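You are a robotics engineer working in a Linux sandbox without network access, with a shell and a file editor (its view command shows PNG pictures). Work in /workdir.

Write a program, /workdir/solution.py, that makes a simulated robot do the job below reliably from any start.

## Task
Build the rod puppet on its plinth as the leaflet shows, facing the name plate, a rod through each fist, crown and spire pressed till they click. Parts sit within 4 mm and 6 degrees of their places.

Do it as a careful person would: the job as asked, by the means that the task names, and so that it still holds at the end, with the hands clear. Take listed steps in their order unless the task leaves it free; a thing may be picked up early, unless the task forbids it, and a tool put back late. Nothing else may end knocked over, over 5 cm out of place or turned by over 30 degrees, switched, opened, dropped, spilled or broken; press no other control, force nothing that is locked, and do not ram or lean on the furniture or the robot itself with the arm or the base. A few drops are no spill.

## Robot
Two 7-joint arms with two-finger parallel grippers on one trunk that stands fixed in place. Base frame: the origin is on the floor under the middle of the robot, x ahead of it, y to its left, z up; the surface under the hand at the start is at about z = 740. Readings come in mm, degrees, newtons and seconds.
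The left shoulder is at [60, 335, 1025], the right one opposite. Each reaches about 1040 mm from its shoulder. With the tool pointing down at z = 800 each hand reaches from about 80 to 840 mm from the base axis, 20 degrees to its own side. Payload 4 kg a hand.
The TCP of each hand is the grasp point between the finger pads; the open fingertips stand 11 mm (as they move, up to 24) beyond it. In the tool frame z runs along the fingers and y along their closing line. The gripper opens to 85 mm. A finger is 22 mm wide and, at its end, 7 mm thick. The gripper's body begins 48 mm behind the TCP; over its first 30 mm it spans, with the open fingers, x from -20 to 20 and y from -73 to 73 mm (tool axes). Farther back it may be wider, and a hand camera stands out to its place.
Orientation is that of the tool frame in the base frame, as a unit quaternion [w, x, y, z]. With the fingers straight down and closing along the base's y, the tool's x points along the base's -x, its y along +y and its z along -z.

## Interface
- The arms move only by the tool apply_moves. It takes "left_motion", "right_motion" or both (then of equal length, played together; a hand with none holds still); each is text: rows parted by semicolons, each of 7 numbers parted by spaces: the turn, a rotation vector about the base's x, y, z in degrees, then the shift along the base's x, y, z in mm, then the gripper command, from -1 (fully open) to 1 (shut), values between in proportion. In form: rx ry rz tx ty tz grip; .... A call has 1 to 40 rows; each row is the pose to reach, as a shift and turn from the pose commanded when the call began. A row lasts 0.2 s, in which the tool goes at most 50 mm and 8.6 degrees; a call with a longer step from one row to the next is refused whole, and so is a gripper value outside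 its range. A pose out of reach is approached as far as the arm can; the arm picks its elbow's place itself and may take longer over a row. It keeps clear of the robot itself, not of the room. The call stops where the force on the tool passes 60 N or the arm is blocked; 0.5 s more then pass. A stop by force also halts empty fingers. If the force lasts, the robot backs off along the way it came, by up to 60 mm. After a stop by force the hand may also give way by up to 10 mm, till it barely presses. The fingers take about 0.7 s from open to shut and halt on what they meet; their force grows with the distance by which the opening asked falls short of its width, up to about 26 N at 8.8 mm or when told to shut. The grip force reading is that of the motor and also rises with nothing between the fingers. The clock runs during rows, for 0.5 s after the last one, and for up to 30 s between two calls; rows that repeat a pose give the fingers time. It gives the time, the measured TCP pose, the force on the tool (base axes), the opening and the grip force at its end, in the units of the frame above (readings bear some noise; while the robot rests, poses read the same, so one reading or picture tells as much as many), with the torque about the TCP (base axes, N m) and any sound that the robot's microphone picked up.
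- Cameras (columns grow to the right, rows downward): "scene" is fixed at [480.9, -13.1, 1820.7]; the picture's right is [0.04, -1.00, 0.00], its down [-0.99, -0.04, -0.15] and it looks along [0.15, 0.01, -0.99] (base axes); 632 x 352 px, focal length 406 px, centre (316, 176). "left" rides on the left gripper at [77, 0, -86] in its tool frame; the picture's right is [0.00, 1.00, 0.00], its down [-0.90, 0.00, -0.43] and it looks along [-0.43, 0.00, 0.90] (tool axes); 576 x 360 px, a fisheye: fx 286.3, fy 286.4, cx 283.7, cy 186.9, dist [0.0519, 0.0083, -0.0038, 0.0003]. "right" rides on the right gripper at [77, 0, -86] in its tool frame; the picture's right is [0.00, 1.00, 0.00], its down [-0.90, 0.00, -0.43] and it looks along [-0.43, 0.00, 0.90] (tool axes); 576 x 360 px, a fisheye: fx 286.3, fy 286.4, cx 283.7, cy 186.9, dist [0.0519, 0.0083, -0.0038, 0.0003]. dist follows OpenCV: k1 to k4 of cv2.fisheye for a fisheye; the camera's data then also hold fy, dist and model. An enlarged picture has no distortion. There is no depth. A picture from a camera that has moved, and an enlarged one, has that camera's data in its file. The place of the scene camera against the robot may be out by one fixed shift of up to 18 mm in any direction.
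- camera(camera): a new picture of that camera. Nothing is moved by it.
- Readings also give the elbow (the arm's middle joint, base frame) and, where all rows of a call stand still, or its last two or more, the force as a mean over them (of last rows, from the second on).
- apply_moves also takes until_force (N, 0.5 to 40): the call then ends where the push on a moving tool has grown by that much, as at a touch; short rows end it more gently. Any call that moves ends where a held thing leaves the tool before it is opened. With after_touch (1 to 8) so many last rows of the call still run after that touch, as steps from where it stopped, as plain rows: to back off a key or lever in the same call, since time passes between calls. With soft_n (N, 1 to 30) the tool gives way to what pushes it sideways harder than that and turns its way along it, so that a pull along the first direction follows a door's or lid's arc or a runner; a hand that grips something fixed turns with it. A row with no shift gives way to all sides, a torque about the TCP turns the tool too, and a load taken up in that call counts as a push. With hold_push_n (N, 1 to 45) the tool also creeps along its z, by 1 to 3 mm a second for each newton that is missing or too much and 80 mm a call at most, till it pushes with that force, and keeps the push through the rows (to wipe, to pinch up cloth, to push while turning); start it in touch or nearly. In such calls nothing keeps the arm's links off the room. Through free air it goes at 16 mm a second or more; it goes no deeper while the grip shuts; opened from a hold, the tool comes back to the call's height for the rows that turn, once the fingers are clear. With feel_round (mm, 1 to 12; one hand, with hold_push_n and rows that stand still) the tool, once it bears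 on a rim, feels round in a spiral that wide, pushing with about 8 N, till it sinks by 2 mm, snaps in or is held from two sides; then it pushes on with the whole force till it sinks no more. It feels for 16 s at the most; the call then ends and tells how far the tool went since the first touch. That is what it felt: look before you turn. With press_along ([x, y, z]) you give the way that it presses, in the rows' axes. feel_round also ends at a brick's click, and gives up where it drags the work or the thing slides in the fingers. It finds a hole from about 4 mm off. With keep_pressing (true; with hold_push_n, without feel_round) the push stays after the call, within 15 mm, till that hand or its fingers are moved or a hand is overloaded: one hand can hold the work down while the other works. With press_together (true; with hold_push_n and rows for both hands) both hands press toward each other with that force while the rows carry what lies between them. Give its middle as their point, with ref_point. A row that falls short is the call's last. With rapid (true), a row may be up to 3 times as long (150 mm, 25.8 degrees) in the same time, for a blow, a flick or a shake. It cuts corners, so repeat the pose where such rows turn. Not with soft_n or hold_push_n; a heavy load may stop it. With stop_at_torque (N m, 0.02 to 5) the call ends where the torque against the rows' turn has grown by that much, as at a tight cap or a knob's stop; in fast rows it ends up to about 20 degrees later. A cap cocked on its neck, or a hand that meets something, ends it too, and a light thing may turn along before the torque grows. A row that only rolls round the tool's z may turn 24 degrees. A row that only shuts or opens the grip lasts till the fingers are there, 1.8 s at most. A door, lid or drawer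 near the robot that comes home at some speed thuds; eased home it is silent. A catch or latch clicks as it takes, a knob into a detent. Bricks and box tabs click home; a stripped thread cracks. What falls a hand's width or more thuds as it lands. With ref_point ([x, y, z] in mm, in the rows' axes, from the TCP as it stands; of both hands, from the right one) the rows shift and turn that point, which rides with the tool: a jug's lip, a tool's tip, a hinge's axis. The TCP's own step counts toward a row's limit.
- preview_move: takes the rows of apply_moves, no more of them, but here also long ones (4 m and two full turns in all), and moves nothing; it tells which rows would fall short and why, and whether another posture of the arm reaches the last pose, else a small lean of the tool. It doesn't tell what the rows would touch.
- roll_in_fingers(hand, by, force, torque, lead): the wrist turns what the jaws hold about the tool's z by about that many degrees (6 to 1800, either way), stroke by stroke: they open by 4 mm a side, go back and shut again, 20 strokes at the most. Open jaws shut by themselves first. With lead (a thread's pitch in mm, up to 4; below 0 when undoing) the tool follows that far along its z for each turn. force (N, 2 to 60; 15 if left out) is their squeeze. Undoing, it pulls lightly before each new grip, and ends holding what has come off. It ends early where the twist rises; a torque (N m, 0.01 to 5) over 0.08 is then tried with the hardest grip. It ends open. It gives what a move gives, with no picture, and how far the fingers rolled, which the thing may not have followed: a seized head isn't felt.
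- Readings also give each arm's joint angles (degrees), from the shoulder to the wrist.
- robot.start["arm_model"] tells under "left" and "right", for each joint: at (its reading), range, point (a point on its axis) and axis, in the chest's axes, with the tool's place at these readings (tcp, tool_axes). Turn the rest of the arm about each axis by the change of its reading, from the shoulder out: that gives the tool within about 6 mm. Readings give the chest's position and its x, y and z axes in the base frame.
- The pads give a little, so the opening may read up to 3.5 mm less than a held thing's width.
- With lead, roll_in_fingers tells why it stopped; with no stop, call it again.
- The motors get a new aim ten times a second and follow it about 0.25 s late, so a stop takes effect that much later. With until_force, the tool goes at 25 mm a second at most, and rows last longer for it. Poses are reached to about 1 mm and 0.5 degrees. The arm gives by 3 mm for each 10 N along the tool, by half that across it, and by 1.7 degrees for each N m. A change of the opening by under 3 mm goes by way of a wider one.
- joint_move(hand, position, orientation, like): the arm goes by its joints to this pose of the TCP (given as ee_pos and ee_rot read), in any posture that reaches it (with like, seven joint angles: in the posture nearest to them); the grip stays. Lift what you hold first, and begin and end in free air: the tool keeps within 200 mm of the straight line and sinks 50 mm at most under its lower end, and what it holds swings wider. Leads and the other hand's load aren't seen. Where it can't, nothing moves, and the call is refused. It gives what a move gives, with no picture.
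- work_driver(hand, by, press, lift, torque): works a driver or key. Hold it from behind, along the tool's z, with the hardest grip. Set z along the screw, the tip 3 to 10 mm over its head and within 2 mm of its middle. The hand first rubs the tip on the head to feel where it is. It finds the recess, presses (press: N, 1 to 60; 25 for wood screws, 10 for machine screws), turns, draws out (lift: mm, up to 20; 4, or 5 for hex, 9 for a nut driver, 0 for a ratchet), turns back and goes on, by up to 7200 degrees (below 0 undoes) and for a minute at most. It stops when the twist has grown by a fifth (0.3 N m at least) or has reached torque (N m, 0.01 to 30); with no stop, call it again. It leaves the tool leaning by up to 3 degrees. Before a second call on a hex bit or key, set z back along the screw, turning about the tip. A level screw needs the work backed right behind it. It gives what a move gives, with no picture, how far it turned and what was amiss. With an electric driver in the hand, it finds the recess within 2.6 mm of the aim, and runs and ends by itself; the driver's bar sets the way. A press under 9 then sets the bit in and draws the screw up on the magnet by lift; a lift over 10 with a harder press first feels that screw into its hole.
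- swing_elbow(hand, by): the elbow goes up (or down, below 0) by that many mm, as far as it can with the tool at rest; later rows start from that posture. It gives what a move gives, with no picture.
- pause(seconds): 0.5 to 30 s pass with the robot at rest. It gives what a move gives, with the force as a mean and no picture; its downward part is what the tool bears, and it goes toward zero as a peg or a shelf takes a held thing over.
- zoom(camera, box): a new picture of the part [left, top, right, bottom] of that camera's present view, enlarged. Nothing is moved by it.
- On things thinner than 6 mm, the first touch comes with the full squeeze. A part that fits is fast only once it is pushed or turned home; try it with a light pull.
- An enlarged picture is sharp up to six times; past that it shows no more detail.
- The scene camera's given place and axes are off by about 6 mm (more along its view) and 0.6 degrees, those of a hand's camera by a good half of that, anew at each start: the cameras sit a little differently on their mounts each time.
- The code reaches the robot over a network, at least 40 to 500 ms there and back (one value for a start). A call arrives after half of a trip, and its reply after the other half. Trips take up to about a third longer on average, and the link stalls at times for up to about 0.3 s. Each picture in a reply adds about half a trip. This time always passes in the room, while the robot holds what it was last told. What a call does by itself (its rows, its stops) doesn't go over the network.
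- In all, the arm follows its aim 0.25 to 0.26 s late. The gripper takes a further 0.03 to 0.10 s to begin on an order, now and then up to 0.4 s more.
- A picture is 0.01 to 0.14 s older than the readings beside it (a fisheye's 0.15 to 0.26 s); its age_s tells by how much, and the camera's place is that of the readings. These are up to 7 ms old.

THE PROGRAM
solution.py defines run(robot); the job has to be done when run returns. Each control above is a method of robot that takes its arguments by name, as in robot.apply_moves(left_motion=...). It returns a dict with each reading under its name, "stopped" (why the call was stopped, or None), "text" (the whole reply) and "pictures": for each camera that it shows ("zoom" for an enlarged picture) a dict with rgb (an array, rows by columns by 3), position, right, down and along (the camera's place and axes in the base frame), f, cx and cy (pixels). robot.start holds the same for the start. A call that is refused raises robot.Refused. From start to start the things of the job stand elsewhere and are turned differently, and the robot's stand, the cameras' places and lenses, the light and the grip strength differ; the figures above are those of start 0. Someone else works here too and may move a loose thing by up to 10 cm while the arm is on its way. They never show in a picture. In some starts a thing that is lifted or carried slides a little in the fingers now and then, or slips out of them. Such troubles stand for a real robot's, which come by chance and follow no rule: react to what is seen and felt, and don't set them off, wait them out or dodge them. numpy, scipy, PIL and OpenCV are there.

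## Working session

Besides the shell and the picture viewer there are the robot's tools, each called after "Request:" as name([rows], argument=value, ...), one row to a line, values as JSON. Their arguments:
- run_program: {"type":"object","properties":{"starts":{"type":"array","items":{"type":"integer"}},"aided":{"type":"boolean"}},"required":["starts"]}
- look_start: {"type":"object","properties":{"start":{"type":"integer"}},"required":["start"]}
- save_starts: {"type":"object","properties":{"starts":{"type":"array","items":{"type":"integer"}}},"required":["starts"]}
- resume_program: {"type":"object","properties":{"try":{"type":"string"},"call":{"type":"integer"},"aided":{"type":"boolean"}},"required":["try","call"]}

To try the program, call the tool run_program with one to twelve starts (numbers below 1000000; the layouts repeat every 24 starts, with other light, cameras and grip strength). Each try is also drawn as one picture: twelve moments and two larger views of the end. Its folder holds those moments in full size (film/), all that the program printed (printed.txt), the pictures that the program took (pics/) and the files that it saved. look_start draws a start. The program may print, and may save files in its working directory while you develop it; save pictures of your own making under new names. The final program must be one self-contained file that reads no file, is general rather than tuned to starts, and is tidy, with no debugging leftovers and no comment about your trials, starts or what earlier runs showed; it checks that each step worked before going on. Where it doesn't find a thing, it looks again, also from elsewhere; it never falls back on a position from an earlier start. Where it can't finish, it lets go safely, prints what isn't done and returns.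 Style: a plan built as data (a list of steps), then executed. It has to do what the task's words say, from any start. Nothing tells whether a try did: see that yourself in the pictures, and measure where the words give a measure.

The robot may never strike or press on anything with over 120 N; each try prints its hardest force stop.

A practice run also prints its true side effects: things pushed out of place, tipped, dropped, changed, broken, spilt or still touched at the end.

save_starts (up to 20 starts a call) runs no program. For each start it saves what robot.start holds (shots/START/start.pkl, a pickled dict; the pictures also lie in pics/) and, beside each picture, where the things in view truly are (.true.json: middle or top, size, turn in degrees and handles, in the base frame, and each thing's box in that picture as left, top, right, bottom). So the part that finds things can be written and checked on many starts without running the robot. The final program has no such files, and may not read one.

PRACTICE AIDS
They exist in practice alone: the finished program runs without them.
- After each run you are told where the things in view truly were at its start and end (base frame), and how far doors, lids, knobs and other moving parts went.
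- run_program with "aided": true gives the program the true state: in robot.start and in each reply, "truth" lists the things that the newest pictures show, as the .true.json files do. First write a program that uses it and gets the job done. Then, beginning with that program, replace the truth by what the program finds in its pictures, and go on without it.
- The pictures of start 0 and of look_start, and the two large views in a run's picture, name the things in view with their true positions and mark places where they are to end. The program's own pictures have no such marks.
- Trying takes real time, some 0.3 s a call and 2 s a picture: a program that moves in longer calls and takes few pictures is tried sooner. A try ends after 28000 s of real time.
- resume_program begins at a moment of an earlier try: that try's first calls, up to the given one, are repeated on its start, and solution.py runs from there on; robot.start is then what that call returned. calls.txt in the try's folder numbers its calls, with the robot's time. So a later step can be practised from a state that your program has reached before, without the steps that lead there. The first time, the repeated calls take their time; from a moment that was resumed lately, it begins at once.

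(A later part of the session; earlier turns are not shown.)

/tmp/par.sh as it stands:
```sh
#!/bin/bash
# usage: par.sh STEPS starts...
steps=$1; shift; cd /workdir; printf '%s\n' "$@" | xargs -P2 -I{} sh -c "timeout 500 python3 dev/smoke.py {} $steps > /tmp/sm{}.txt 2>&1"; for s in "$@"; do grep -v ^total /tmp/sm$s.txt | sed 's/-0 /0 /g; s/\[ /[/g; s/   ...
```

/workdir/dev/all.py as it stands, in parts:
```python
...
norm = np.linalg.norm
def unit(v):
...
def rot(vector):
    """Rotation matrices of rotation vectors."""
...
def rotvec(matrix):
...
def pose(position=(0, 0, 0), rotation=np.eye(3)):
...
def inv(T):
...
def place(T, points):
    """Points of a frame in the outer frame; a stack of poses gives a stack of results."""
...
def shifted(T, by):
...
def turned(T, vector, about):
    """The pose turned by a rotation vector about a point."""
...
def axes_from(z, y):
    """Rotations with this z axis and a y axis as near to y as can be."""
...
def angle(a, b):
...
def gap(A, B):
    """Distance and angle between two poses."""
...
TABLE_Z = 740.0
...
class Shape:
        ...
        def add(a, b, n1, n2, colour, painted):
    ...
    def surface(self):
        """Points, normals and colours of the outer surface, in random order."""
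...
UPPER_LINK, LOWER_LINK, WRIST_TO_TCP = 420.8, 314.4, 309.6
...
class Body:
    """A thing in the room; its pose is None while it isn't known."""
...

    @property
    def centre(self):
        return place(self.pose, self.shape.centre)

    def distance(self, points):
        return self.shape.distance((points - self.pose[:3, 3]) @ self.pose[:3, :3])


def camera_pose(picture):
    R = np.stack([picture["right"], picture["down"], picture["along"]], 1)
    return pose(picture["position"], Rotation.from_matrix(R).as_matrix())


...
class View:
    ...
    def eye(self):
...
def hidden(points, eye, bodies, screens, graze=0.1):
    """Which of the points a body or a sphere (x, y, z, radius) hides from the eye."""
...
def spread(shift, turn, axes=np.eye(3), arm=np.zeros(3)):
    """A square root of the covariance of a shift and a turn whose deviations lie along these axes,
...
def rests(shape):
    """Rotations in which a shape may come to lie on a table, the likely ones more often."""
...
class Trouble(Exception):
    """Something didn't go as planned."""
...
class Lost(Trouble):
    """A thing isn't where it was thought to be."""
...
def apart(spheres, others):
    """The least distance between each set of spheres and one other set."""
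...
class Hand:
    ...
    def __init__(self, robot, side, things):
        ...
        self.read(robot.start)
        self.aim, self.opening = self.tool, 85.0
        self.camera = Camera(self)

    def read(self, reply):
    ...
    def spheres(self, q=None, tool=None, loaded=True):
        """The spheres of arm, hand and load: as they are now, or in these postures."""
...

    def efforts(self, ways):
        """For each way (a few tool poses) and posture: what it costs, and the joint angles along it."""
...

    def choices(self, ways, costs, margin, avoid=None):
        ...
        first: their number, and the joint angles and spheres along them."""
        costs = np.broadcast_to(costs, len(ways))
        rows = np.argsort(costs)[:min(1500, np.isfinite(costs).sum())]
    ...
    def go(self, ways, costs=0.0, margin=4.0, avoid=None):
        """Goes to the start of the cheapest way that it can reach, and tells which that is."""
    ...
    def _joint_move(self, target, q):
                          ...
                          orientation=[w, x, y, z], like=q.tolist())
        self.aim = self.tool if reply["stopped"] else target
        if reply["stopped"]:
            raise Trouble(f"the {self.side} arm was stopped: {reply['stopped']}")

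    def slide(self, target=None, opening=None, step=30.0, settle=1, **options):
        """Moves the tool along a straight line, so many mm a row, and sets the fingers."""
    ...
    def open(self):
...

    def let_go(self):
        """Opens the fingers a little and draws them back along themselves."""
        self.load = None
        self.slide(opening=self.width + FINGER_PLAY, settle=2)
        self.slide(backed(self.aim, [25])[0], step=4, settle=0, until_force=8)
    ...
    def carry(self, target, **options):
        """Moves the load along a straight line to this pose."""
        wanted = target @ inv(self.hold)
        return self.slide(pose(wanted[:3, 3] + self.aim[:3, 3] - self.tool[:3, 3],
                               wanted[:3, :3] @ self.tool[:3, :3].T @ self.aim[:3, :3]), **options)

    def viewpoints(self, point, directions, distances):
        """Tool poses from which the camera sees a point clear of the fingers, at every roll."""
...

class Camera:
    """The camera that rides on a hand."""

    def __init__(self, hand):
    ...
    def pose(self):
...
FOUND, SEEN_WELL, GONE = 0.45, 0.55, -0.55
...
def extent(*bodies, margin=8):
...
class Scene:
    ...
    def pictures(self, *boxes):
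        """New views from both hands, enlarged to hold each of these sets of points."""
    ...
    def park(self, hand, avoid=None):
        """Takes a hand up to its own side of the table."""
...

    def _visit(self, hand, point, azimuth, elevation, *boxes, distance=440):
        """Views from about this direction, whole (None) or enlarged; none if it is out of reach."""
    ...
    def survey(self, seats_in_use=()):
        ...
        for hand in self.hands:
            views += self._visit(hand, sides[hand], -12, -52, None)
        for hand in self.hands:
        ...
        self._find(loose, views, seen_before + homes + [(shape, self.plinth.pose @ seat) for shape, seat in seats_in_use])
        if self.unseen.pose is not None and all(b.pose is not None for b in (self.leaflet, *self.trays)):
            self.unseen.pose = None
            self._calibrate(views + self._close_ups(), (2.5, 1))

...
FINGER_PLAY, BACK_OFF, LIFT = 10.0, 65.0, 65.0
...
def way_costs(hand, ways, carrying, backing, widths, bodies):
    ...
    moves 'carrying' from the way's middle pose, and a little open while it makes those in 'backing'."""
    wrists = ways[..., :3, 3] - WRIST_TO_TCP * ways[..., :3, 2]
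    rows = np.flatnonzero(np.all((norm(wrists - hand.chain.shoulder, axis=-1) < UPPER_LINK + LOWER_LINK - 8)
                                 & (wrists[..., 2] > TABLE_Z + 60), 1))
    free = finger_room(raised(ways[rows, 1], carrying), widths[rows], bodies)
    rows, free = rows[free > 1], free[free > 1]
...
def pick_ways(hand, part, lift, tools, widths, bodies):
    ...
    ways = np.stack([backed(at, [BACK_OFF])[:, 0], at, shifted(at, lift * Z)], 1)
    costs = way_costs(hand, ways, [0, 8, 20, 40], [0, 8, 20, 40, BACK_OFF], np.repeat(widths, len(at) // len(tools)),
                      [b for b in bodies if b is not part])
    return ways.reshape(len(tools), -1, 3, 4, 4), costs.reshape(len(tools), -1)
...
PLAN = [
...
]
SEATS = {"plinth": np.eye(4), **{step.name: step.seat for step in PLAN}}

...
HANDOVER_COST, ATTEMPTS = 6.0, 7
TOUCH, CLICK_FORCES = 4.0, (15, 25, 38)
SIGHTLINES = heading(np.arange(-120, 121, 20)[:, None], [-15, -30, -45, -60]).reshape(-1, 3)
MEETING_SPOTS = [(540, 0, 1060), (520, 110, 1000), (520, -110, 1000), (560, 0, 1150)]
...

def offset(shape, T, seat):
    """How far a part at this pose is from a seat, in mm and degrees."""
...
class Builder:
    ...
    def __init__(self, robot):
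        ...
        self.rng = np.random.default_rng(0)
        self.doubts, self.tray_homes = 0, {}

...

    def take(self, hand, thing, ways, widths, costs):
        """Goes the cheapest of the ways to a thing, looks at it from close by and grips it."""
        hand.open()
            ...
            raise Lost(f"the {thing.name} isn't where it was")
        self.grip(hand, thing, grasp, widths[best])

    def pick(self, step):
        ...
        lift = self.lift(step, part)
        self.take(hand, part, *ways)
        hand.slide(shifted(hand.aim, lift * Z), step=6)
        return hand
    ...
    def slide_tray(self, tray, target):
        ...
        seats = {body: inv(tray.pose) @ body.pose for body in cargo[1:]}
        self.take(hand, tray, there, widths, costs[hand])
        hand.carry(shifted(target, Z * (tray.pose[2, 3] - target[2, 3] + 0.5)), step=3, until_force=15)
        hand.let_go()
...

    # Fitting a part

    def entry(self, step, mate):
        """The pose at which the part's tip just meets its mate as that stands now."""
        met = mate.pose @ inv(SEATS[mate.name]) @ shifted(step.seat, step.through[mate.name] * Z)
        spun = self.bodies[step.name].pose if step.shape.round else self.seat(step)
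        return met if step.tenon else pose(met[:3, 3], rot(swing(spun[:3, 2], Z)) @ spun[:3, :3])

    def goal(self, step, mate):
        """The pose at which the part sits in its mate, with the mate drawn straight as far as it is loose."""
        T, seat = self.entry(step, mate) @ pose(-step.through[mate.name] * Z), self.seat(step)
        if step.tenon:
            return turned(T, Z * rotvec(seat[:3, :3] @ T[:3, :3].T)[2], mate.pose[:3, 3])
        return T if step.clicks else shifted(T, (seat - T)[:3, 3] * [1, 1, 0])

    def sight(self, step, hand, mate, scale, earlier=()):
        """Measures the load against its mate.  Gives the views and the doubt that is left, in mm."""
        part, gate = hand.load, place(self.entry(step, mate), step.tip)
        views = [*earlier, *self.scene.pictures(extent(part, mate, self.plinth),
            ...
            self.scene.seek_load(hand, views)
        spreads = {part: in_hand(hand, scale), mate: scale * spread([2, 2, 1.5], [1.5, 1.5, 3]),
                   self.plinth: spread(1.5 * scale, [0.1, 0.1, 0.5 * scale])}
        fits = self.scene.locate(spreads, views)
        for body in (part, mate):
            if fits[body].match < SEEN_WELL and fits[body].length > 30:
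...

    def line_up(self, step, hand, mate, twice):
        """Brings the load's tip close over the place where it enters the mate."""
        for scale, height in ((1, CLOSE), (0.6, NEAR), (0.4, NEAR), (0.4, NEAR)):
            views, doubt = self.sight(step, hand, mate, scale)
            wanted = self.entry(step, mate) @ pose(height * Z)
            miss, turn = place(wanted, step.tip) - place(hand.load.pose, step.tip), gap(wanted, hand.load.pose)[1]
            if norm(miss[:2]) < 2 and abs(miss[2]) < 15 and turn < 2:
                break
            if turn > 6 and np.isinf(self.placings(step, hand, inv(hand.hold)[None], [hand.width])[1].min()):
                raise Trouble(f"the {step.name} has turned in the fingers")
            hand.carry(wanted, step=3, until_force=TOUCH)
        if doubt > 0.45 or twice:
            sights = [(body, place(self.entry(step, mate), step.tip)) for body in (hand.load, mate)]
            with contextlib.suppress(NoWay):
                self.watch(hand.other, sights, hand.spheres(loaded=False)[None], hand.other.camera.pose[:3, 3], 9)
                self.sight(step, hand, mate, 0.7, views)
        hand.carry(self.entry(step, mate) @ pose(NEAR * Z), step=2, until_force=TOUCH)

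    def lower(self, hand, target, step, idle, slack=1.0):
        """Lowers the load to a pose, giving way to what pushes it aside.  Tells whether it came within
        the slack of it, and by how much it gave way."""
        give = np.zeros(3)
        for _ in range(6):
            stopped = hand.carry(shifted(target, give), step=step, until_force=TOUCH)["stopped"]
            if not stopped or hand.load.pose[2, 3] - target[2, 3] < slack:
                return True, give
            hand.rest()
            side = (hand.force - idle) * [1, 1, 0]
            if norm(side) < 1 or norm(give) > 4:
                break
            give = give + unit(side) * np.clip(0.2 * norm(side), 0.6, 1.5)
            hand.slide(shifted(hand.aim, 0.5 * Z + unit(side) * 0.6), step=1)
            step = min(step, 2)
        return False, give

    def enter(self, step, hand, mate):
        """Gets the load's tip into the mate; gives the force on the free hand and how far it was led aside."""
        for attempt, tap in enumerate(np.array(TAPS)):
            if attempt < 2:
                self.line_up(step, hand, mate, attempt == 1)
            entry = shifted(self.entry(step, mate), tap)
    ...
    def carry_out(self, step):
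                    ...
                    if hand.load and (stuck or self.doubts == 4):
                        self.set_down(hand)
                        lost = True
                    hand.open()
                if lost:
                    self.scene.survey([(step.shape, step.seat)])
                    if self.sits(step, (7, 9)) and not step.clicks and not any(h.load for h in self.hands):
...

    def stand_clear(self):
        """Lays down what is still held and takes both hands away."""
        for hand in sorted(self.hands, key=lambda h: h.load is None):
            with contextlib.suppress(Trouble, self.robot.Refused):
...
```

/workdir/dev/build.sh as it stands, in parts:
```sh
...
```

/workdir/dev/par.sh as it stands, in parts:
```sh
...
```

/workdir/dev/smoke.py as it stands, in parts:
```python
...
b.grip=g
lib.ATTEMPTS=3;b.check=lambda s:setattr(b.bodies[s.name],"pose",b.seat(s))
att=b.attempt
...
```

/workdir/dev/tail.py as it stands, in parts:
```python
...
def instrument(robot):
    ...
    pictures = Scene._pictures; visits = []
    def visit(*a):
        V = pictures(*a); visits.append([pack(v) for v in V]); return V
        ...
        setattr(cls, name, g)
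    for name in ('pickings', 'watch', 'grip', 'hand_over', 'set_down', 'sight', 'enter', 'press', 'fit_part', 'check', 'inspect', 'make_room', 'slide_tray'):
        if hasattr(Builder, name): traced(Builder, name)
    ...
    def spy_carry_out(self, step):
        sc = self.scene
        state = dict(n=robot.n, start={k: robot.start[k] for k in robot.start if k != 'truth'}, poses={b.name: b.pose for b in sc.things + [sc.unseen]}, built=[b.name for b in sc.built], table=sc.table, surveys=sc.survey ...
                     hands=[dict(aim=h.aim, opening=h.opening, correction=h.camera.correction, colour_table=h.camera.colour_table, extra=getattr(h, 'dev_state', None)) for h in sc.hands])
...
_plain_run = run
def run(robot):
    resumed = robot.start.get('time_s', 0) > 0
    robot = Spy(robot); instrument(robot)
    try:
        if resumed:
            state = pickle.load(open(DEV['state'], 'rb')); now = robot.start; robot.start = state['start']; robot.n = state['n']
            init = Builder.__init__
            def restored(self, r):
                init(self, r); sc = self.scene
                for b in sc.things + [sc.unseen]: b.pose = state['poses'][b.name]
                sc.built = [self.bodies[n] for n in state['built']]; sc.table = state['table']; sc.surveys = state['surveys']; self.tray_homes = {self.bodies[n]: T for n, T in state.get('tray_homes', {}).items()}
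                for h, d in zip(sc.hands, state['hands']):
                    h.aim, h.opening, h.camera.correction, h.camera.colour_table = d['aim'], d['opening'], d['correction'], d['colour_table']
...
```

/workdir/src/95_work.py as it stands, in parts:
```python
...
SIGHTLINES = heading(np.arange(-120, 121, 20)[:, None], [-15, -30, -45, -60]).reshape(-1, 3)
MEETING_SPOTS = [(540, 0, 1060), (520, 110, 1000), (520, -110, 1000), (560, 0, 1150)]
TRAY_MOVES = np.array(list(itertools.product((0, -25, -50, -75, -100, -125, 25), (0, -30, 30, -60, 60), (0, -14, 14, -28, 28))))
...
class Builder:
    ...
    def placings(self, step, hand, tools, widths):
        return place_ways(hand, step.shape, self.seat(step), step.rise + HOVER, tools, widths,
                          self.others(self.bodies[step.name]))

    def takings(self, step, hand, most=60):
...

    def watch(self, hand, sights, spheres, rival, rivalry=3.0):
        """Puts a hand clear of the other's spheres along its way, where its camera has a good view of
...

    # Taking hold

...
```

```bash
cd /workdir; python3 - <<'E'
def sub(p, *pairs):
    s=open(p).read()
    for a,b in zip(pairs[::2],pairs[1::2]):
        assert s.count(a)==1,(p,a,s.count(a))
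        s=s.replace(a,b)
    open(p,'w').write(s)
def block(p,start,end,new):
    s=open(p).read();a=s.index(start);b=s.index(end,a) if end else len(s);open(p,'w').write(s[:a]+new+s[b:])
open('dev/ed.py','w').write('''def sub(p, *pairs):
    s=open(p).read()
    for a,b in zip(pairs[::2],pairs[1::2]):
        assert s.count(a)==1,(p,a,s.count(a))
        s=s.replace(a,b)
    open(p,'w').write(s)
def block(p,start,end,new):
    s=open(p).read();a=s.index(start);b=s.index(end,a) if end else len(s);open(p,'w').write(s[:a]+new+s[b:])
H,SC,G,PL,W,V,SE,M,R=['/workdir/src/'+n+'.py' for n in '55_hand 60_scene 65_grasps 90_plan 95_work 40_vision 45_search 25_models 50_room'.split()]
''')
H,SC,G,PL,W=['src/'+n+'.py' for n in '55_hand 60_scene 65_grasps 90_plan 95_work'.split()]
sub(H,'self.aim, self.opening = self.tool, 85.0','self.aim, self.lag, self.opening = self.tool, np.zeros(3), 85.0',
'''    def efforts(self, ways):''','''    def reaches(self, ways):
        """Whether the wrist is within the arm's length and well over the table all along each way."""
        wrists = ways[..., :3, 3] - WRIST_TO_TCP * ways[..., :3, 2]
        return np.all((norm(wrists - self.chain.shoulder, axis=-1) < UPPER_LINK + LOWER_LINK - 8)
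                      & (wrists[..., 2] > TABLE_Z + 60), 1)

    def efforts(self, ways):''',
'costs = np.broadcast_to(costs, len(ways))','costs = np.where(self.reaches(ways), costs, np.inf)',
'''        self.aim = self.tool if reply["stopped"] else target
''','''        self.aim = self.tool if reply["stopped"] else target
        self.lag = (self.tool - self.aim)[:3, 3] / 2
''',
'''            self.aim = self.tool
        return reply
''','''            self.aim = self.tool
        else:
            self.lag = (self.lag + (self.tool - self.aim)[:3, 3]) / 2
        return reply
''',
'''        return self.slide(pose(wanted[:3, 3] + self.aim[:3, 3] - self.tool[:3, 3],
                               wanted[:3, :3] @ self.tool[:3, :3].T @ self.aim[:3, :3]), **options)''',
'''        return self.slide(pose(wanted[:3, 3] - self.lag, wanted[:3, :3] @ self.tool[:3, :3].T @ self.aim[:3, :3]), **options)''')
block(H,'    def viewpoints','\n\nclass Camera','''    def viewpoints(self, point, directions, distances, glances=(0,)):
        """Tool poses from which the camera sees a point clear of the fingers: at every roll, and
        looking past it sideways by these angles."""
        directions = np.reshape(directions, (-1, 1, 1, 3))
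        rolls = rot(Z * np.arange(0, 360, 30.0)[:, None])[:, None] @ rot(np.outer(glances, Y)) @ rot(X * -14)
        eyes = point - directions * np.reshape(distances, (-1, 1, 1))
        return (pose(eyes, axes_from(directions, np.cross(directions, [0.01, 0, 1])) @ rolls.reshape(-1, 3, 3))
                @ inv(self.camera.mount)).reshape(-1, 4, 4)
''')
sub(G,'''    wrists = ways[..., :3, 3] - WRIST_TO_TCP * ways[..., :3, 2]
    rows = np.flatnonzero(np.all((norm(wrists - hand.chain.shoulder, axis=-1) < UPPER_LINK + LOWER_LINK - 8)
                                 & (wrists[..., 2] > TABLE_Z + 60), 1))
''','''    rows = np.flatnonzero(hand.reaches(ways))
''')
sub(PL,'''    @property
    def tip(self):''','''    @property
    def mate(self):
        """The name of what the part rests in."""
        return list(self.through)[-1]

    @property
    def touch(self):
        """The force that counts as a touch on the way in."""
        return 2.5 if self.tenon else 4.0

    @property
    def tip(self):''',
'SEATS = {"plinth": np.eye(4), **{step.name: step.seat for step in PLAN}}','STEPS = {step.name: step for step in PLAN}\nSEATS = {"plinth": np.eye(4), **{step.name: step.seat for step in PLAN}}')
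sub(W,'''        return place_ways(hand, step.shape, self.seat(step), step.rise + HOVER, tools, widths,
                          self.others(self.bodies[step.name]))
''','''        """The ways to fit a part by these grasps, and their costs.  A tenon held far off its axis may jam."""
        ways, costs = place_ways(hand, step.shape, self.seat(step), step.rise + HOVER, tools, widths,
                                 self.others(self.bodies[step.name]))
        return ways, costs + step.tenon * norm(place(tools, 14 * Z)[:, None, :2], axis=-1) / 10
''')
block(W,'    def watch(','    # Taking hold','''    def watch(self, hand, sights, spheres, rival=None):
        """Puts a hand clear of the other's spheres along its way, where its camera has a good view of
        some bodies, each given with a point that matters.  It looks across the view of a rival eye,
        or else across its own present one."""
        focus = np.mean([point for _, point in sights], 0)
        busy = spheres.reshape(-1, 4) + [0, 0, 0, 45]
        solids = self.others(hand.other.load, *(body for body, _ in sights))
        now, patches = hand.camera.pose, []
        for body, point in sights:
            points, normals = place(body.pose, body.shape.surface[0][:1500]), body.shape.surface[1][:1500]
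            near = np.argsort(norm(points - point, axis=1))[:300:5]
            patches.append((points[near], normals[near] @ body.pose[:3, :3].T))

        def blindness(eye):
            sameness = abs(unit(focus - eye) @ unit(focus - (now[:3, 3] if rival is None else rival)))
            if rival is None and sameness > 0.85:
                return np.inf
            cost = (7 if rival is None else 3) * sameness
            for points, normals in patches:
                facing = np.sum(normals * unit(eye - points), 1) > 0.2
                cost += 6 * np.mean(np.r_[hidden((points + 3 * normals)[facing], eye, solids, spheres[0]), 1])
            return cost + abs(angle(eye - focus, Z) - 60) / 25 + max(norm(focus - eye), 300) / 250

        poses = hand.viewpoints(focus, SIGHTLINES, [250, 330, 430], GLANCES).reshape(-1, 12 * len(GLANCES), 4, 4)
        poses = poses[hand.reaches(poses.reshape(-1, 1, 4, 4)).reshape(len(poses), -1).any(1)]
        costs = self.varied([blindness(eye) for eye in (poses[:, 0] @ hand.camera.mount)[:, :3, 3]])
        poses, costs = poses.reshape(-1, 4, 4), np.add.outer(costs, np.tile(np.abs(GLANCES) / 50, 12)).ravel()
        if (angle(focus - now[:3, 3], now[:3, :3] @ rot(X * 14) @ Z) < 25 and apart(hand.spheres(), busy) > 0
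                and not self.doubts):
            poses, costs = np.concatenate([poses, hand.tool[None]]), np.r_[costs, blindness(now[:3, 3]) - 1.5]
        hand.open()
        try:
            self.scene.go(hand, poses[:, None], costs, 15, busy)
        except NoWay:
            self.scene.park(hand, busy)

''')
sub(W,'MEETING_SPOTS = [','GLANCES = (0, -27, 27)\nMEETING_SPOTS = [')
E
grep -n "^SIGHTLINES" -A3 src/95_work.py
```

```text
7:SIGHTLINES = heading(np.arange(-120, 121, 20)[:, None], [-15, -30, -45, -60]).reshape(-1, 3)
8-GLANCES = (0, -27, 27)
9-MEETING_SPOTS = [(540, 0, 1060), (520, 110, 1000), (520, -110, 1000), (560, 0, 1150)]
10-TRAY_MOVES = np.array(list(itertools.product((0, -25, -50, -75, -100, -125, 25), (0, -30, 30, -60, 60), (0, -14, 14, -28, 28))))
```

```bash
cd /workdir; python3 - <<'E'
import sys;sys.path.insert(0,'dev')
from ed import *
block(W,'    # Fitting a part','    def entry(','''    # Fitting a part

    def rest(self, step):
        """The step's seat on what carries it, as that stands now."""
        carrier = self.bodies[step.mate] if step.tenon else self.plinth
        return carrier.pose @ inv(SEATS[carrier.name]) @ step.seat

    def anchor(self, body, scale=1.0):
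        """Takes a built part to rest on its seat, and tells how far its play may have taken it from there."""
        if body is self.plinth:
            return spread([1.5, 1.5, 0.5], [0.1, 0.1, 0.5]) * scale
        step = STEPS[body.name]
        aside, above = norm(step.position[:2]), step.position[2]
        body.pose = pose(self.rest(step)[:3, 3], body.pose[:3, :3])
        return spread([0.6 + above / 150 + aside / 60] * 2 + [0.5 + aside / 80], scale * np.array([1.5, 1.5, 4]),
                      arm=body.centre - body.pose[:3, 3])

''')
sub(W,'''        spreads = {part: in_hand(hand, scale), mate: scale * spread([2, 2, 1.5], [1.5, 1.5, 3]),
                   self.plinth: spread(1.5 * scale, [0.1, 0.1, 0.5 * scale])}
        fits = self.scene.locate(spreads, views)
''','''        fits = self.scene.locate({part: in_hand(hand, scale), **{b: self.anchor(b, scale) for b in (mate, self.plinth)}}, views)
''')
block(W,'    def line_up(','    def stand_clear','''    def line_up(self, step, hand, mate, twice):
        """Brings the load's tip close over the place where it enters the mate."""
        for scale, height in ((1, CLOSE), (0.6, NEAR), (0.4, NEAR), (0.4, NEAR)):
            views, doubt = self.sight(step, hand, mate, scale)
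            wanted = self.entry(step, mate) @ pose(height * Z)
            miss, turn = place(wanted, step.tip) - place(hand.load.pose, step.tip), gap(wanted, hand.load.pose)[1]
            if norm(miss[:2]) < 2 + doubt and abs(miss[2]) < 15 and turn < 2.5:
                break
            if turn > 6 and np.isinf(self.placings(step, hand, inv(hand.hold)[None], [hand.width])[1].min()):
                raise Trouble(f"the {step.name} has turned in the fingers")
            hand.carry(wanted, step=3, until_force=step.touch)
            views = ()
        for again in (twice, False):
            if again or doubt > (0.27 if step.tenon else 0.45):
                sights = [(body, place(self.entry(step, mate), step.tip)) for body in (hand.load, mate)]
                with contextlib.suppress(NoWay):
                    self.watch(hand.other, sights, hand.spheres(loaded=False)[None])
                views, doubt = self.sight(step, hand, mate, 0.7, views)
                doubt *= 0.7
        hand.carry(self.entry(step, mate) @ pose(NEAR * Z), step=2, until_force=step.touch)

    def lower(self, hand, target, step, idle, slack, force):
        """Lowers the load to a pose, giving way to what pushes it aside.  Tells whether it came within
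        the slack of it, and by how much it gave way."""
        give = np.zeros(3)
        for _ in range(6):
            stopped = hand.carry(shifted(target, give), step=step, until_force=force)["stopped"]
            if not stopped or hand.load.pose[2, 3] - target[2, 3] < slack:
                return True, give
            hand.rest()
            side = (hand.force - idle) * [1, 1, 0]
            if norm(side) < 0.8 or norm(give) > 4:
                break
            give = give + unit(side) * np.clip(0.2 * norm(side), 0.6, 1.5)
            hand.slide(shifted(hand.aim, 0.5 * Z + unit(side) * 0.6), step=1)
            step = min(step, 2)
        return False, give

    def enter(self, step, hand, mate):
        """Gets the load's tip into the mate; gives the force on the free hand and how far it was led aside."""
        for attempt, tap in enumerate(np.array(TAPS)):
            self.line_up(step, hand, mate, attempt == 1)
            entry = shifted(self.entry(step, mate), tap)
            hand.carry(entry @ pose(2 * Z), step=1, until_force=step.touch)
            hand.rest()
            idle, depth = hand.force, 4 if step.clicks else ENTRY
            done, give = self.lower(hand, entry @ pose(-depth * Z), 0.55, idle, 1.3, step.touch)
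            if done:
                return idle, tap + give
            hand.carry(entry @ pose(NEAR * Z), step=2)
        raise Trouble(f"the {step.name} doesn't go into the {mate.name}")

    def press(self, step, hand, goal):
        """Presses the load home till it clicks."""
        for force in CLICK_FORCES:
            reply = hand.carry(shifted(goal, -(3 + 0.3 * force) * Z), step=0.8, until_force=force)
            hand.slide(pose(hand.tool[:3, 3] + 2 * Z, hand.aim[:3, :3]), step=2)
            if "click" in reply["text"]:
                self.clicked.add(step.name)
                return

    def settle(self, step, hand, goal, idle):
        """Takes the load the last of its way; where it sticks, looks, sets it straight and pushes harder."""
        if step.clicks:
            return self.press(step, hand, goal)
        for force in (step.touch, 5, 8):
            self.lower(hand, shifted(goal, -4 * Z), 0.7, idle, 5.5, force)
            if (hand.load.pose - goal)[2, 3] > 1.5:
                self.sight(step, hand, self.bodies[step.mate], 1)
                goal = self.goal(step, self.bodies[step.mate])
            if (rise := (hand.load.pose - goal)[2, 3]) <= 1.5:
                return
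            hand.carry(shifted(goal, rise * Z), step=1, until_force=force)
        if rise > 12:
            raise Trouble(f"the {step.name} sticks above its seat")

    def insert(self, step, hand):
        """Lowers the load from over its seat, through all its mates, until it rests."""
        heights = [rise + CLOSE for rise in step.through.values()][1:] + [0]
        for name, height in zip(step.through, heights):
            mate = self.bodies[name]
            idle, give = self.enter(step, hand, mate)
            goal = shifted(self.goal(step, mate), give * (name == "plinth" or step.tenon or step.clicks))
            if (hand.load.pose - goal)[2, 3] > height + 12:
                goal = shifted(goal, self.lower(hand, shifted(goal, (height or 7) * Z), 4, idle, 5, step.touch)[1])
        self.settle(step, hand, goal, idle)

    def fit_part(self, step, hand):
        """Carries the load to the puppet, fits it and lets go."""
        part = hand.load
        ways, costs = (v[0] for v in self.placings(step, hand, inv(hand.hold)[None], [hand.width]))
        best, spheres = self.best_way(hand, ways, costs := self.varied(costs))
        there = Body(part.name, part.shape, ways[best, 0] @ hand.hold)
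        sights = [(there, place(there.pose, step.tip))]
        sights += [(self.bodies[name], place(self.seat(step), step.tip + rise * Z)) for name, rise in step.through.items()]
        self.watch(hand.other, sights, spheres[:, :len(hand.spheres(loaded=False))], (ways[best, 0] @ hand.camera.mount)[:3, 3])
        top = ways[self.scene.go(hand, ways, costs), 0, 2, 3]
        try:
            self.insert(step, hand)
        except Trouble:
            if hand.load:
                hand.slide(shifted(hand.aim, Z * max(top - hand.aim[2, 3], 0)), step=5, until_force=10)
            else:
                hand.let_go(20)
            raise
        hand.let_go()

    # Checking

    def placed(self, step):
        """Whether a part for the step stands in its mate; if so, it becomes the step's part."""
        part = self.bodies[step.name]
        for found in self.scene.loose:
            if found.shape is step.shape and np.all(np.less(offset(step.shape, found.pose, self.seat(step)), (12, 25))):
                part.pose, found.pose = found.pose, part.pose
                return True
        return False

    def sits(self, step, height=4.0, turn=6.0):
        """Whether a part that stands in its mate is far enough down, turned rightly and, if need be, clicked."""
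        T = self.bodies[step.name].pose
        return ((T - self.rest(step))[2, 3] < height and (step.name in self.clicked or not step.clicks)
                and (step.shape.round or abs(rotvec(T[:3, :3] @ self.seat(step)[:3, :3].T)[2]) < turn))

    def check(self, step):
        """Looks whether the part that was let go stands in its mate."""
        part, mate = self.bodies[step.name], self.bodies[next(iter(step.through))]
        views = self.scene.pictures(extent(part, mate, self.plinth), extent(part, margin=20))
        spreads = {part: spread([1.5, 1.5, 2], 2.5), **{body: self.anchor(body) for body in (mate, self.plinth)}}
        if (self.scene.locate(spreads, views)[part].match < SEEN_WELL
                or np.any(np.greater(offset(step.shape, part.pose, self.seat(step)), (12, 25)))):
            part.pose = None
            raise Lost(f"the {step.name} doesn't stand in its place")

    def adjust(self, step):
        """Takes hold of a part where it stands, turns it straight and pushes it home."""
        part, (tools, widths, own) = self.bodies[step.name], grasps(step.shape)
        offers = {hand: pick_ways(hand, part, 0, tools, widths, self.scene.known) for hand in self.hands}
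        own = self.varied(own + step.tenon * leverage(tools))[:, None]
        hand = min(offers, key=lambda h: np.min(offers[h][1] + own))
        ways, costs = offers[hand]
        grasp, width = self.approach(hand, part, ways.reshape(-1, 3, 4, 4), np.repeat(widths, ways.shape[1]), (costs + own).ravel())
        if self.sits(step, *WELL):
            return
        self.grip(hand, part, grasp, width)
        try:
            hand.rest()
            idle, T = hand.force, part.pose
            turn = 0 if step.shape.round else rotvec(self.seat(step)[:3, :3] @ T[:3, :3].T)[2]
            hand.carry(T := turned(T, Z * turn, T[:3, 3]), step=1, until_force=6)
            self.settle(step, hand, shifted(T, Z * min((self.rest(step) - T)[2, 3], 0)), idle)
        finally:
            hand.let_go()
        self.check(step)

    def inspect(self):
        """Measures the whole puppet from all the sides that the hands can get to."""
        views, built = [], self.scene.built
        for azimuth, elevation in ((-55, -25), (-5, -35)):
            for hand in self.hands:
                views += self.scene.visit(hand, place(self.plinth.pose, 150 * Z), azimuth, elevation, extent(*built),
                                          extent(self.plinth, *built), distance=330)
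        self.scene.locate({self.plinth: self.anchor(self.plinth), **{body: spread([1.5, 1.5, 0.7], [1.5, 1.5, 3]) for body in built}}, views)

    # Going through the plan

    def attempt(self, step):
        if not self.placed(step) or self.doubts == 3 and not self.sits(step):
            hand = next((h for h in self.hands if h.load), None) or self.pick(step)
            for _ in range(2):
                if self.placings(step, hand, inv(hand.hold)[None], [hand.width])[1].min() < 16 + 3 * self.doubts:
                    break
                hand = self.hand_over(step, hand)
            self.fit_part(step, hand)
            self.check(step)
        for _ in range(2):
            if not self.sits(step, *WELL):
                with contextlib.suppress(NoWay):
                    self.adjust(step)
        if not self.sits(step):
            raise Trouble(f"the {step.name} isn't home")

    def carry_out(self, step):
        """Does one step; after a trouble it looks again and tries another way."""
        lost, stuck = self.scene.unseen.pose is not None, False
        for self.doubts in range(ATTEMPTS):
            try:
                for hand in self.hands:
                    if hand.load and (stuck or self.doubts == 4):
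                        self.set_down(hand)
                        lost = True
                    hand.open()
                if lost:
                    self.scene.survey([(step.shape, step.seat)])
                lost = stuck = False
                self.attempt(step)
                break
            except (Trouble, self.robot.Refused) as trouble:
                print(f"{step.name}: {trouble}")
                lost, stuck = lost or isinstance(trouble, Lost), isinstance(trouble, Stuck)
        else:
            raise Trouble(f"the {step.name} couldn't be fitted")
        self.scene.built.append(self.bodies[step.name])
        self.doubts = 0
        with contextlib.suppress(Trouble, self.robot.Refused):
            self.put_trays_back()

    def finish(self):
        """Sets right what later steps have disturbed, and gives the names of the parts that are still off."""
        self.inspect()
        for step in PLAN:
            if not self.sits(step, 3, 4.5):
                with contextlib.suppress(Trouble, self.robot.Refused):
                    self.adjust(step)
        return [step.name for step in PLAN if self.bodies[step.name].pose is None or not self.sits(step)]

''')
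block(W,'def run(robot)',None,'''def run(robot):
    builder = Builder(robot)
    try:
        for step in PLAN:
            builder.carry_out(step)
        off = builder.finish()
        print("Not within tolerance: " + ", ".join(off) if off else "The puppet is built.")
    except (Trouble, robot.Refused) as trouble:
        left = [step.name for step in PLAN[len(builder.scene.built):]] or ["the last check"]
        print(f"Stopped, as {trouble}.  Not done:", ", ".join(left))
    builder.stand_clear()
''')
sub(W,'return ways, costs + step.tenon * norm(place(tools, 14 * Z)[:, None, :2], axis=-1) / 10','return ways, costs + step.tenon * leverage(tools)[:, None]',
'''"""The ways to fit a part by these grasps, and their costs.  A tenon held far off its axis may jam."""''','''"""The ways to fit a part by these grasps, and their costs."""''',
'def offset(shape, T, seat):','''def leverage(tools):
    """What it costs that these grasps lie off a tenon's axis, where a push on it tilts it."""
    return norm(place(tools, 14 * Z)[:, :2], axis=-1) / 10


def offset(shape, T, seat):''',
'self.doubts, self.tray_homes = 0, {}','self.doubts, self.tray_homes, self.clicked = 0, {}, set()',
'TOUCH, CLICK_FORCES = 4.0, (15, 25, 38)','TOUCH, CLICK_FORCES = 4.0, (15, 25, 38)\nWELL = (2.2, 3.5)',
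'''    def take(self, hand, thing, ways, widths, costs):
        """Goes the cheapest of the ways to a thing, looks at it from close by and grips it."""''',
'''    def approach(self, hand, thing, ways, widths, costs):
        """Goes the cheapest of the ways to a thing and looks at it from close by.  Gives the grasp and its width."""''',
'        self.grip(hand, thing, grasp, widths[best])\n','        return grasp, widths[best]\n',
'        self.take(hand, part, *ways)\n','        self.grip(hand, part, *self.approach(hand, part, *ways))\n',
'        self.take(hand, tray, there, widths, costs[hand])\n','        self.grip(hand, tray, *self.approach(hand, tray, there, widths, costs[hand]))\n',
'''        """Lays down what is still held and takes both hands away."""
''','''        """Lays down what is still held, puts the trays back and takes both hands away."""
''',
'''                    self.set_down(hand)
                self.scene.park(hand)
''','''                    self.set_down(hand)
                self.put_trays_back()
            with contextlib.suppress(Trouble, self.robot.Refused):
                self.scene.park(hand)
''')
sub(H,'''    def let_go(self):
        """Opens the fingers a little and draws them back along themselves."""
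        self.load = None
        self.slide(opening=self.width + FINGER_PLAY, settle=2)''','''    def let_go(self, least=0.0):
        """Opens the fingers a little and draws them back along themselves."""
        self.load = None
        self.slide(opening=max(self.width + FINGER_PLAY, least), settle=2)''')
sub(G,'costs = way_costs(hand, ways, [0, 8, 20, 40], [0, 8, 20, 40, BACK_OFF], np.repeat(widths, len(at) // len(tools)),\n                      [b for b in bodies if b is not part])',
'costs = way_costs(hand, ways, [0, 8, 20, 40] if lift else [-2], [0, 8, 20, 40, BACK_OFF],\n                      np.repeat(widths, len(at) // len(tools)), [b for b in bodies if b is not part])')
s=open(SC).read().replace('self._visit(','self.visit(').replace('def _visit(','def visit(');open(SC,'w').write(s)
sub(SC,'''        if self.unseen.pose is not None and all(b.pose is not None for b in (self.leaflet, *self.trays)):
            self.unseen.pose = None
''','''        for body in (self.leaflet, *self.trays):
            if body.pose is None and self.unseen.pose is not None:
                raise Lost(f"the {body.name} wasn't found")
            if body.pose is None:
                body.pose = next((T for shape, T in seen_before if shape is body.shape), None)
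        if self.unseen.pose is not None:
            self.unseen.pose = None
''')
sub('dev/tail.py',"'check', 'inspect',","'check', 'inspect', 'adjust', 'settle',", "tray_homes={t.name: T for t, T in self.tray_homes.items()},","tray_homes={t.name: T for t, T in self.tray_homes.items()}, clicked=set(self.clicked),",
"sc.surveys = state['surveys'];","sc.surveys = state['surveys']; self.clicked = state.get('clicked', set());")
E
sed -i 's/^lib.ATTEMPTS=3;b.check=lambda s:setattr(b.bodies\[s.name\],"pose",b.seat(s))/lib.ATTEMPTS=3;b.check=lambda s:setattr(b.bodies[s.name],"pose",b.seat(s))/' dev/smoke.py; dev/build.sh dev/tail.py; dev/par.sh 0,1,2,3,4,5,6,7,8,9,10,11,12,13,14 9 5
```

```text
2532 solution.py
9 centre rod cpu 20 sim 46 l at[6 -6 121] z[-0.5 0.5 -0.7] y[-0.7 -0.7 0 ] w10
9 skirt cpu 17 sim 54 r at[1 0 56] z[-0.9 0 -0.5] y[0 1 0] w55
9 belt cpu 4 sim 49 l at[-10 3 27] z[0.5 -0.1 -0.9] y[0.3 1 0 ] w42
9 torso cpu 2 sim 44 l at[0 -2 50] z[0 0.5 -0.9] y[-1 0 0] w76
9 wing cpu 16 sim 106 TRAY [-25. 0] -28 | l at[88 36 59] z[-0.3 0.4 -0.9] y[-0.9 -0.5 0 ] w26 | r at[13 0 75] z[-1 0 -0.3] y[0 1 0] w8 | TRAY [25. -0] 28 | l at[84 40 52] z[0.3 0.4 -0.9] y[-0.9 0.5 0 ] w26
9 collar cpu 4 sim 45 r at[-13 0 23] z[0.9 0 -0.5] y[0 -1 0] w34
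9 left upper arm cpu 45 sim 57 r at[30 0 -10] z[-0.3 0 -1 ] y[0 1 0] w15
9 right upper arm cpu 10 sim 87 r at[29 0 -15] z[-0.3 0 -1 ] y[0 1 0] w15 | l at[58 13 -38] z[-0.5 -0.9 0 ] y[0 0 -1] w15
9 left forearm cpu 6 sim 55 l at[0 -39 5] z[0 1 -0.3] y[1 0 0] w18
9 right forearm cpu 2 sim 51 r at[0 -34 19] z[0 0.5 -0.9] y[1 0 0] w12
9 left hand rod cpu 16 sim 64 r at[-2 -6 200] z[0.1 0.5 -0.9] y[1 -0.3 0 ] w13
9 right hand rod cpu 8 sim 64 r at[0 -6 200] z[0 0.5 -0.9] y[1 0 0] w13
9 head cpu 4 sim 46 l at[0 -4 46] z[0 0.9 -0.5] y[1 0 -0] w39
9 crown cpu 5 sim 50 r at[-2 -9 31] z[0.1 0.5 -0.9] y[-1 0.3 0 ] w41
9 spire cpu 6 sim 47 r at[5 -9 27] z[-0.2 0.4 -0.9] y[0.9 0.5 0 ] w18
5 centre rod cpu 22 sim 48 l at[0 -9 121] z[0 0.7 -0.7] y[-1 0 0] w10
5 skirt cpu 20 sim 53 l at[0 -1 56] z[0 0.9 -0.5] y[1 0 0] w55
5 belt cpu 4 sim 42 l at[9 -5 27] z[-0.4 0.3 -0.9] y[0.5 0.9 0 ] w42
5 torso cpu 2 sim 42 l at[0 -2 50] z[0 0.5 -0.9] y[-1 0 0] w76
5 wing cpu 6 sim 57 l at[-43 0 58] z[0.9 0 -0.5] y[0 -1 0] w8 | r at[13 0 86] z[-0.9 0 -0.5] y[0 1 0] w8
5 collar cpu 6 sim 50 r at[-6 -11 23] z[0.4 0.7 -0.5] y[0.9 -0.5 0 ] w34
5 left upper arm cpu 28 sim 52 r at[30 0 -10] z[-0.3 0 -1 ] y[0 1 0] w15
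 Lost pick:1998>make_room:2032
right upper arm: no hand can get at the right upper arm
 Lost pick:1998>make_room:2032
right upper arm: no hand can get at the right upper arm
 Lost pick:1998>make_room:2032
right upper arm: no hand can get at the right upper arm
FAILED the right upper arm couldn't be fitted
5 right upper arm cpu 1 sim 1 
5 left forearm cpu 4 sim 46 l at[0 -39 5] z[0 1 -0.3] y[1 0 0] w18
5 right forearm cpu 15 sim 52 l at[0 -39 10] z[0 0.9 -0.5] y[1 0 0] w18
5 left hand rod cpu 19 sim 61 r at[6 -3 200] z[-0.4 0.3 -0.9] y[-0.5 -0.9 0 ] w13
5 right hand rod cpu 9 sim 55 r at[6 -3 200] z[-0.4 0.3 -0.9] y[-0.5 -0.9 0 ] w13
5 head cpu 4 sim 50 l at[0 -2 48] z[0 0.5 -0.9] y[1 0 0] w39
5 crown cpu 4 sim 49 r at[8 4 31] z[-0.4 -0.3 -0.9] y[0.5 -0.9 0 ] w41
5 spire cpu 6 sim 40 r at[-5 9 27] z[0.3 -0.4 -0.9] y[0.9 0.5 0 ] w18
```

```bash
cd /workdir; echo '{"attempts":4}' > dev/dev.json; dev/build.sh dev/tail.py; rm -rf runs/00[2-9]_*/pics runs/01*/pics; df -h /workdir | tail -1
```

```text
2532 solution.py
/dev/vda        252G  2.5G   79G   4% /
```

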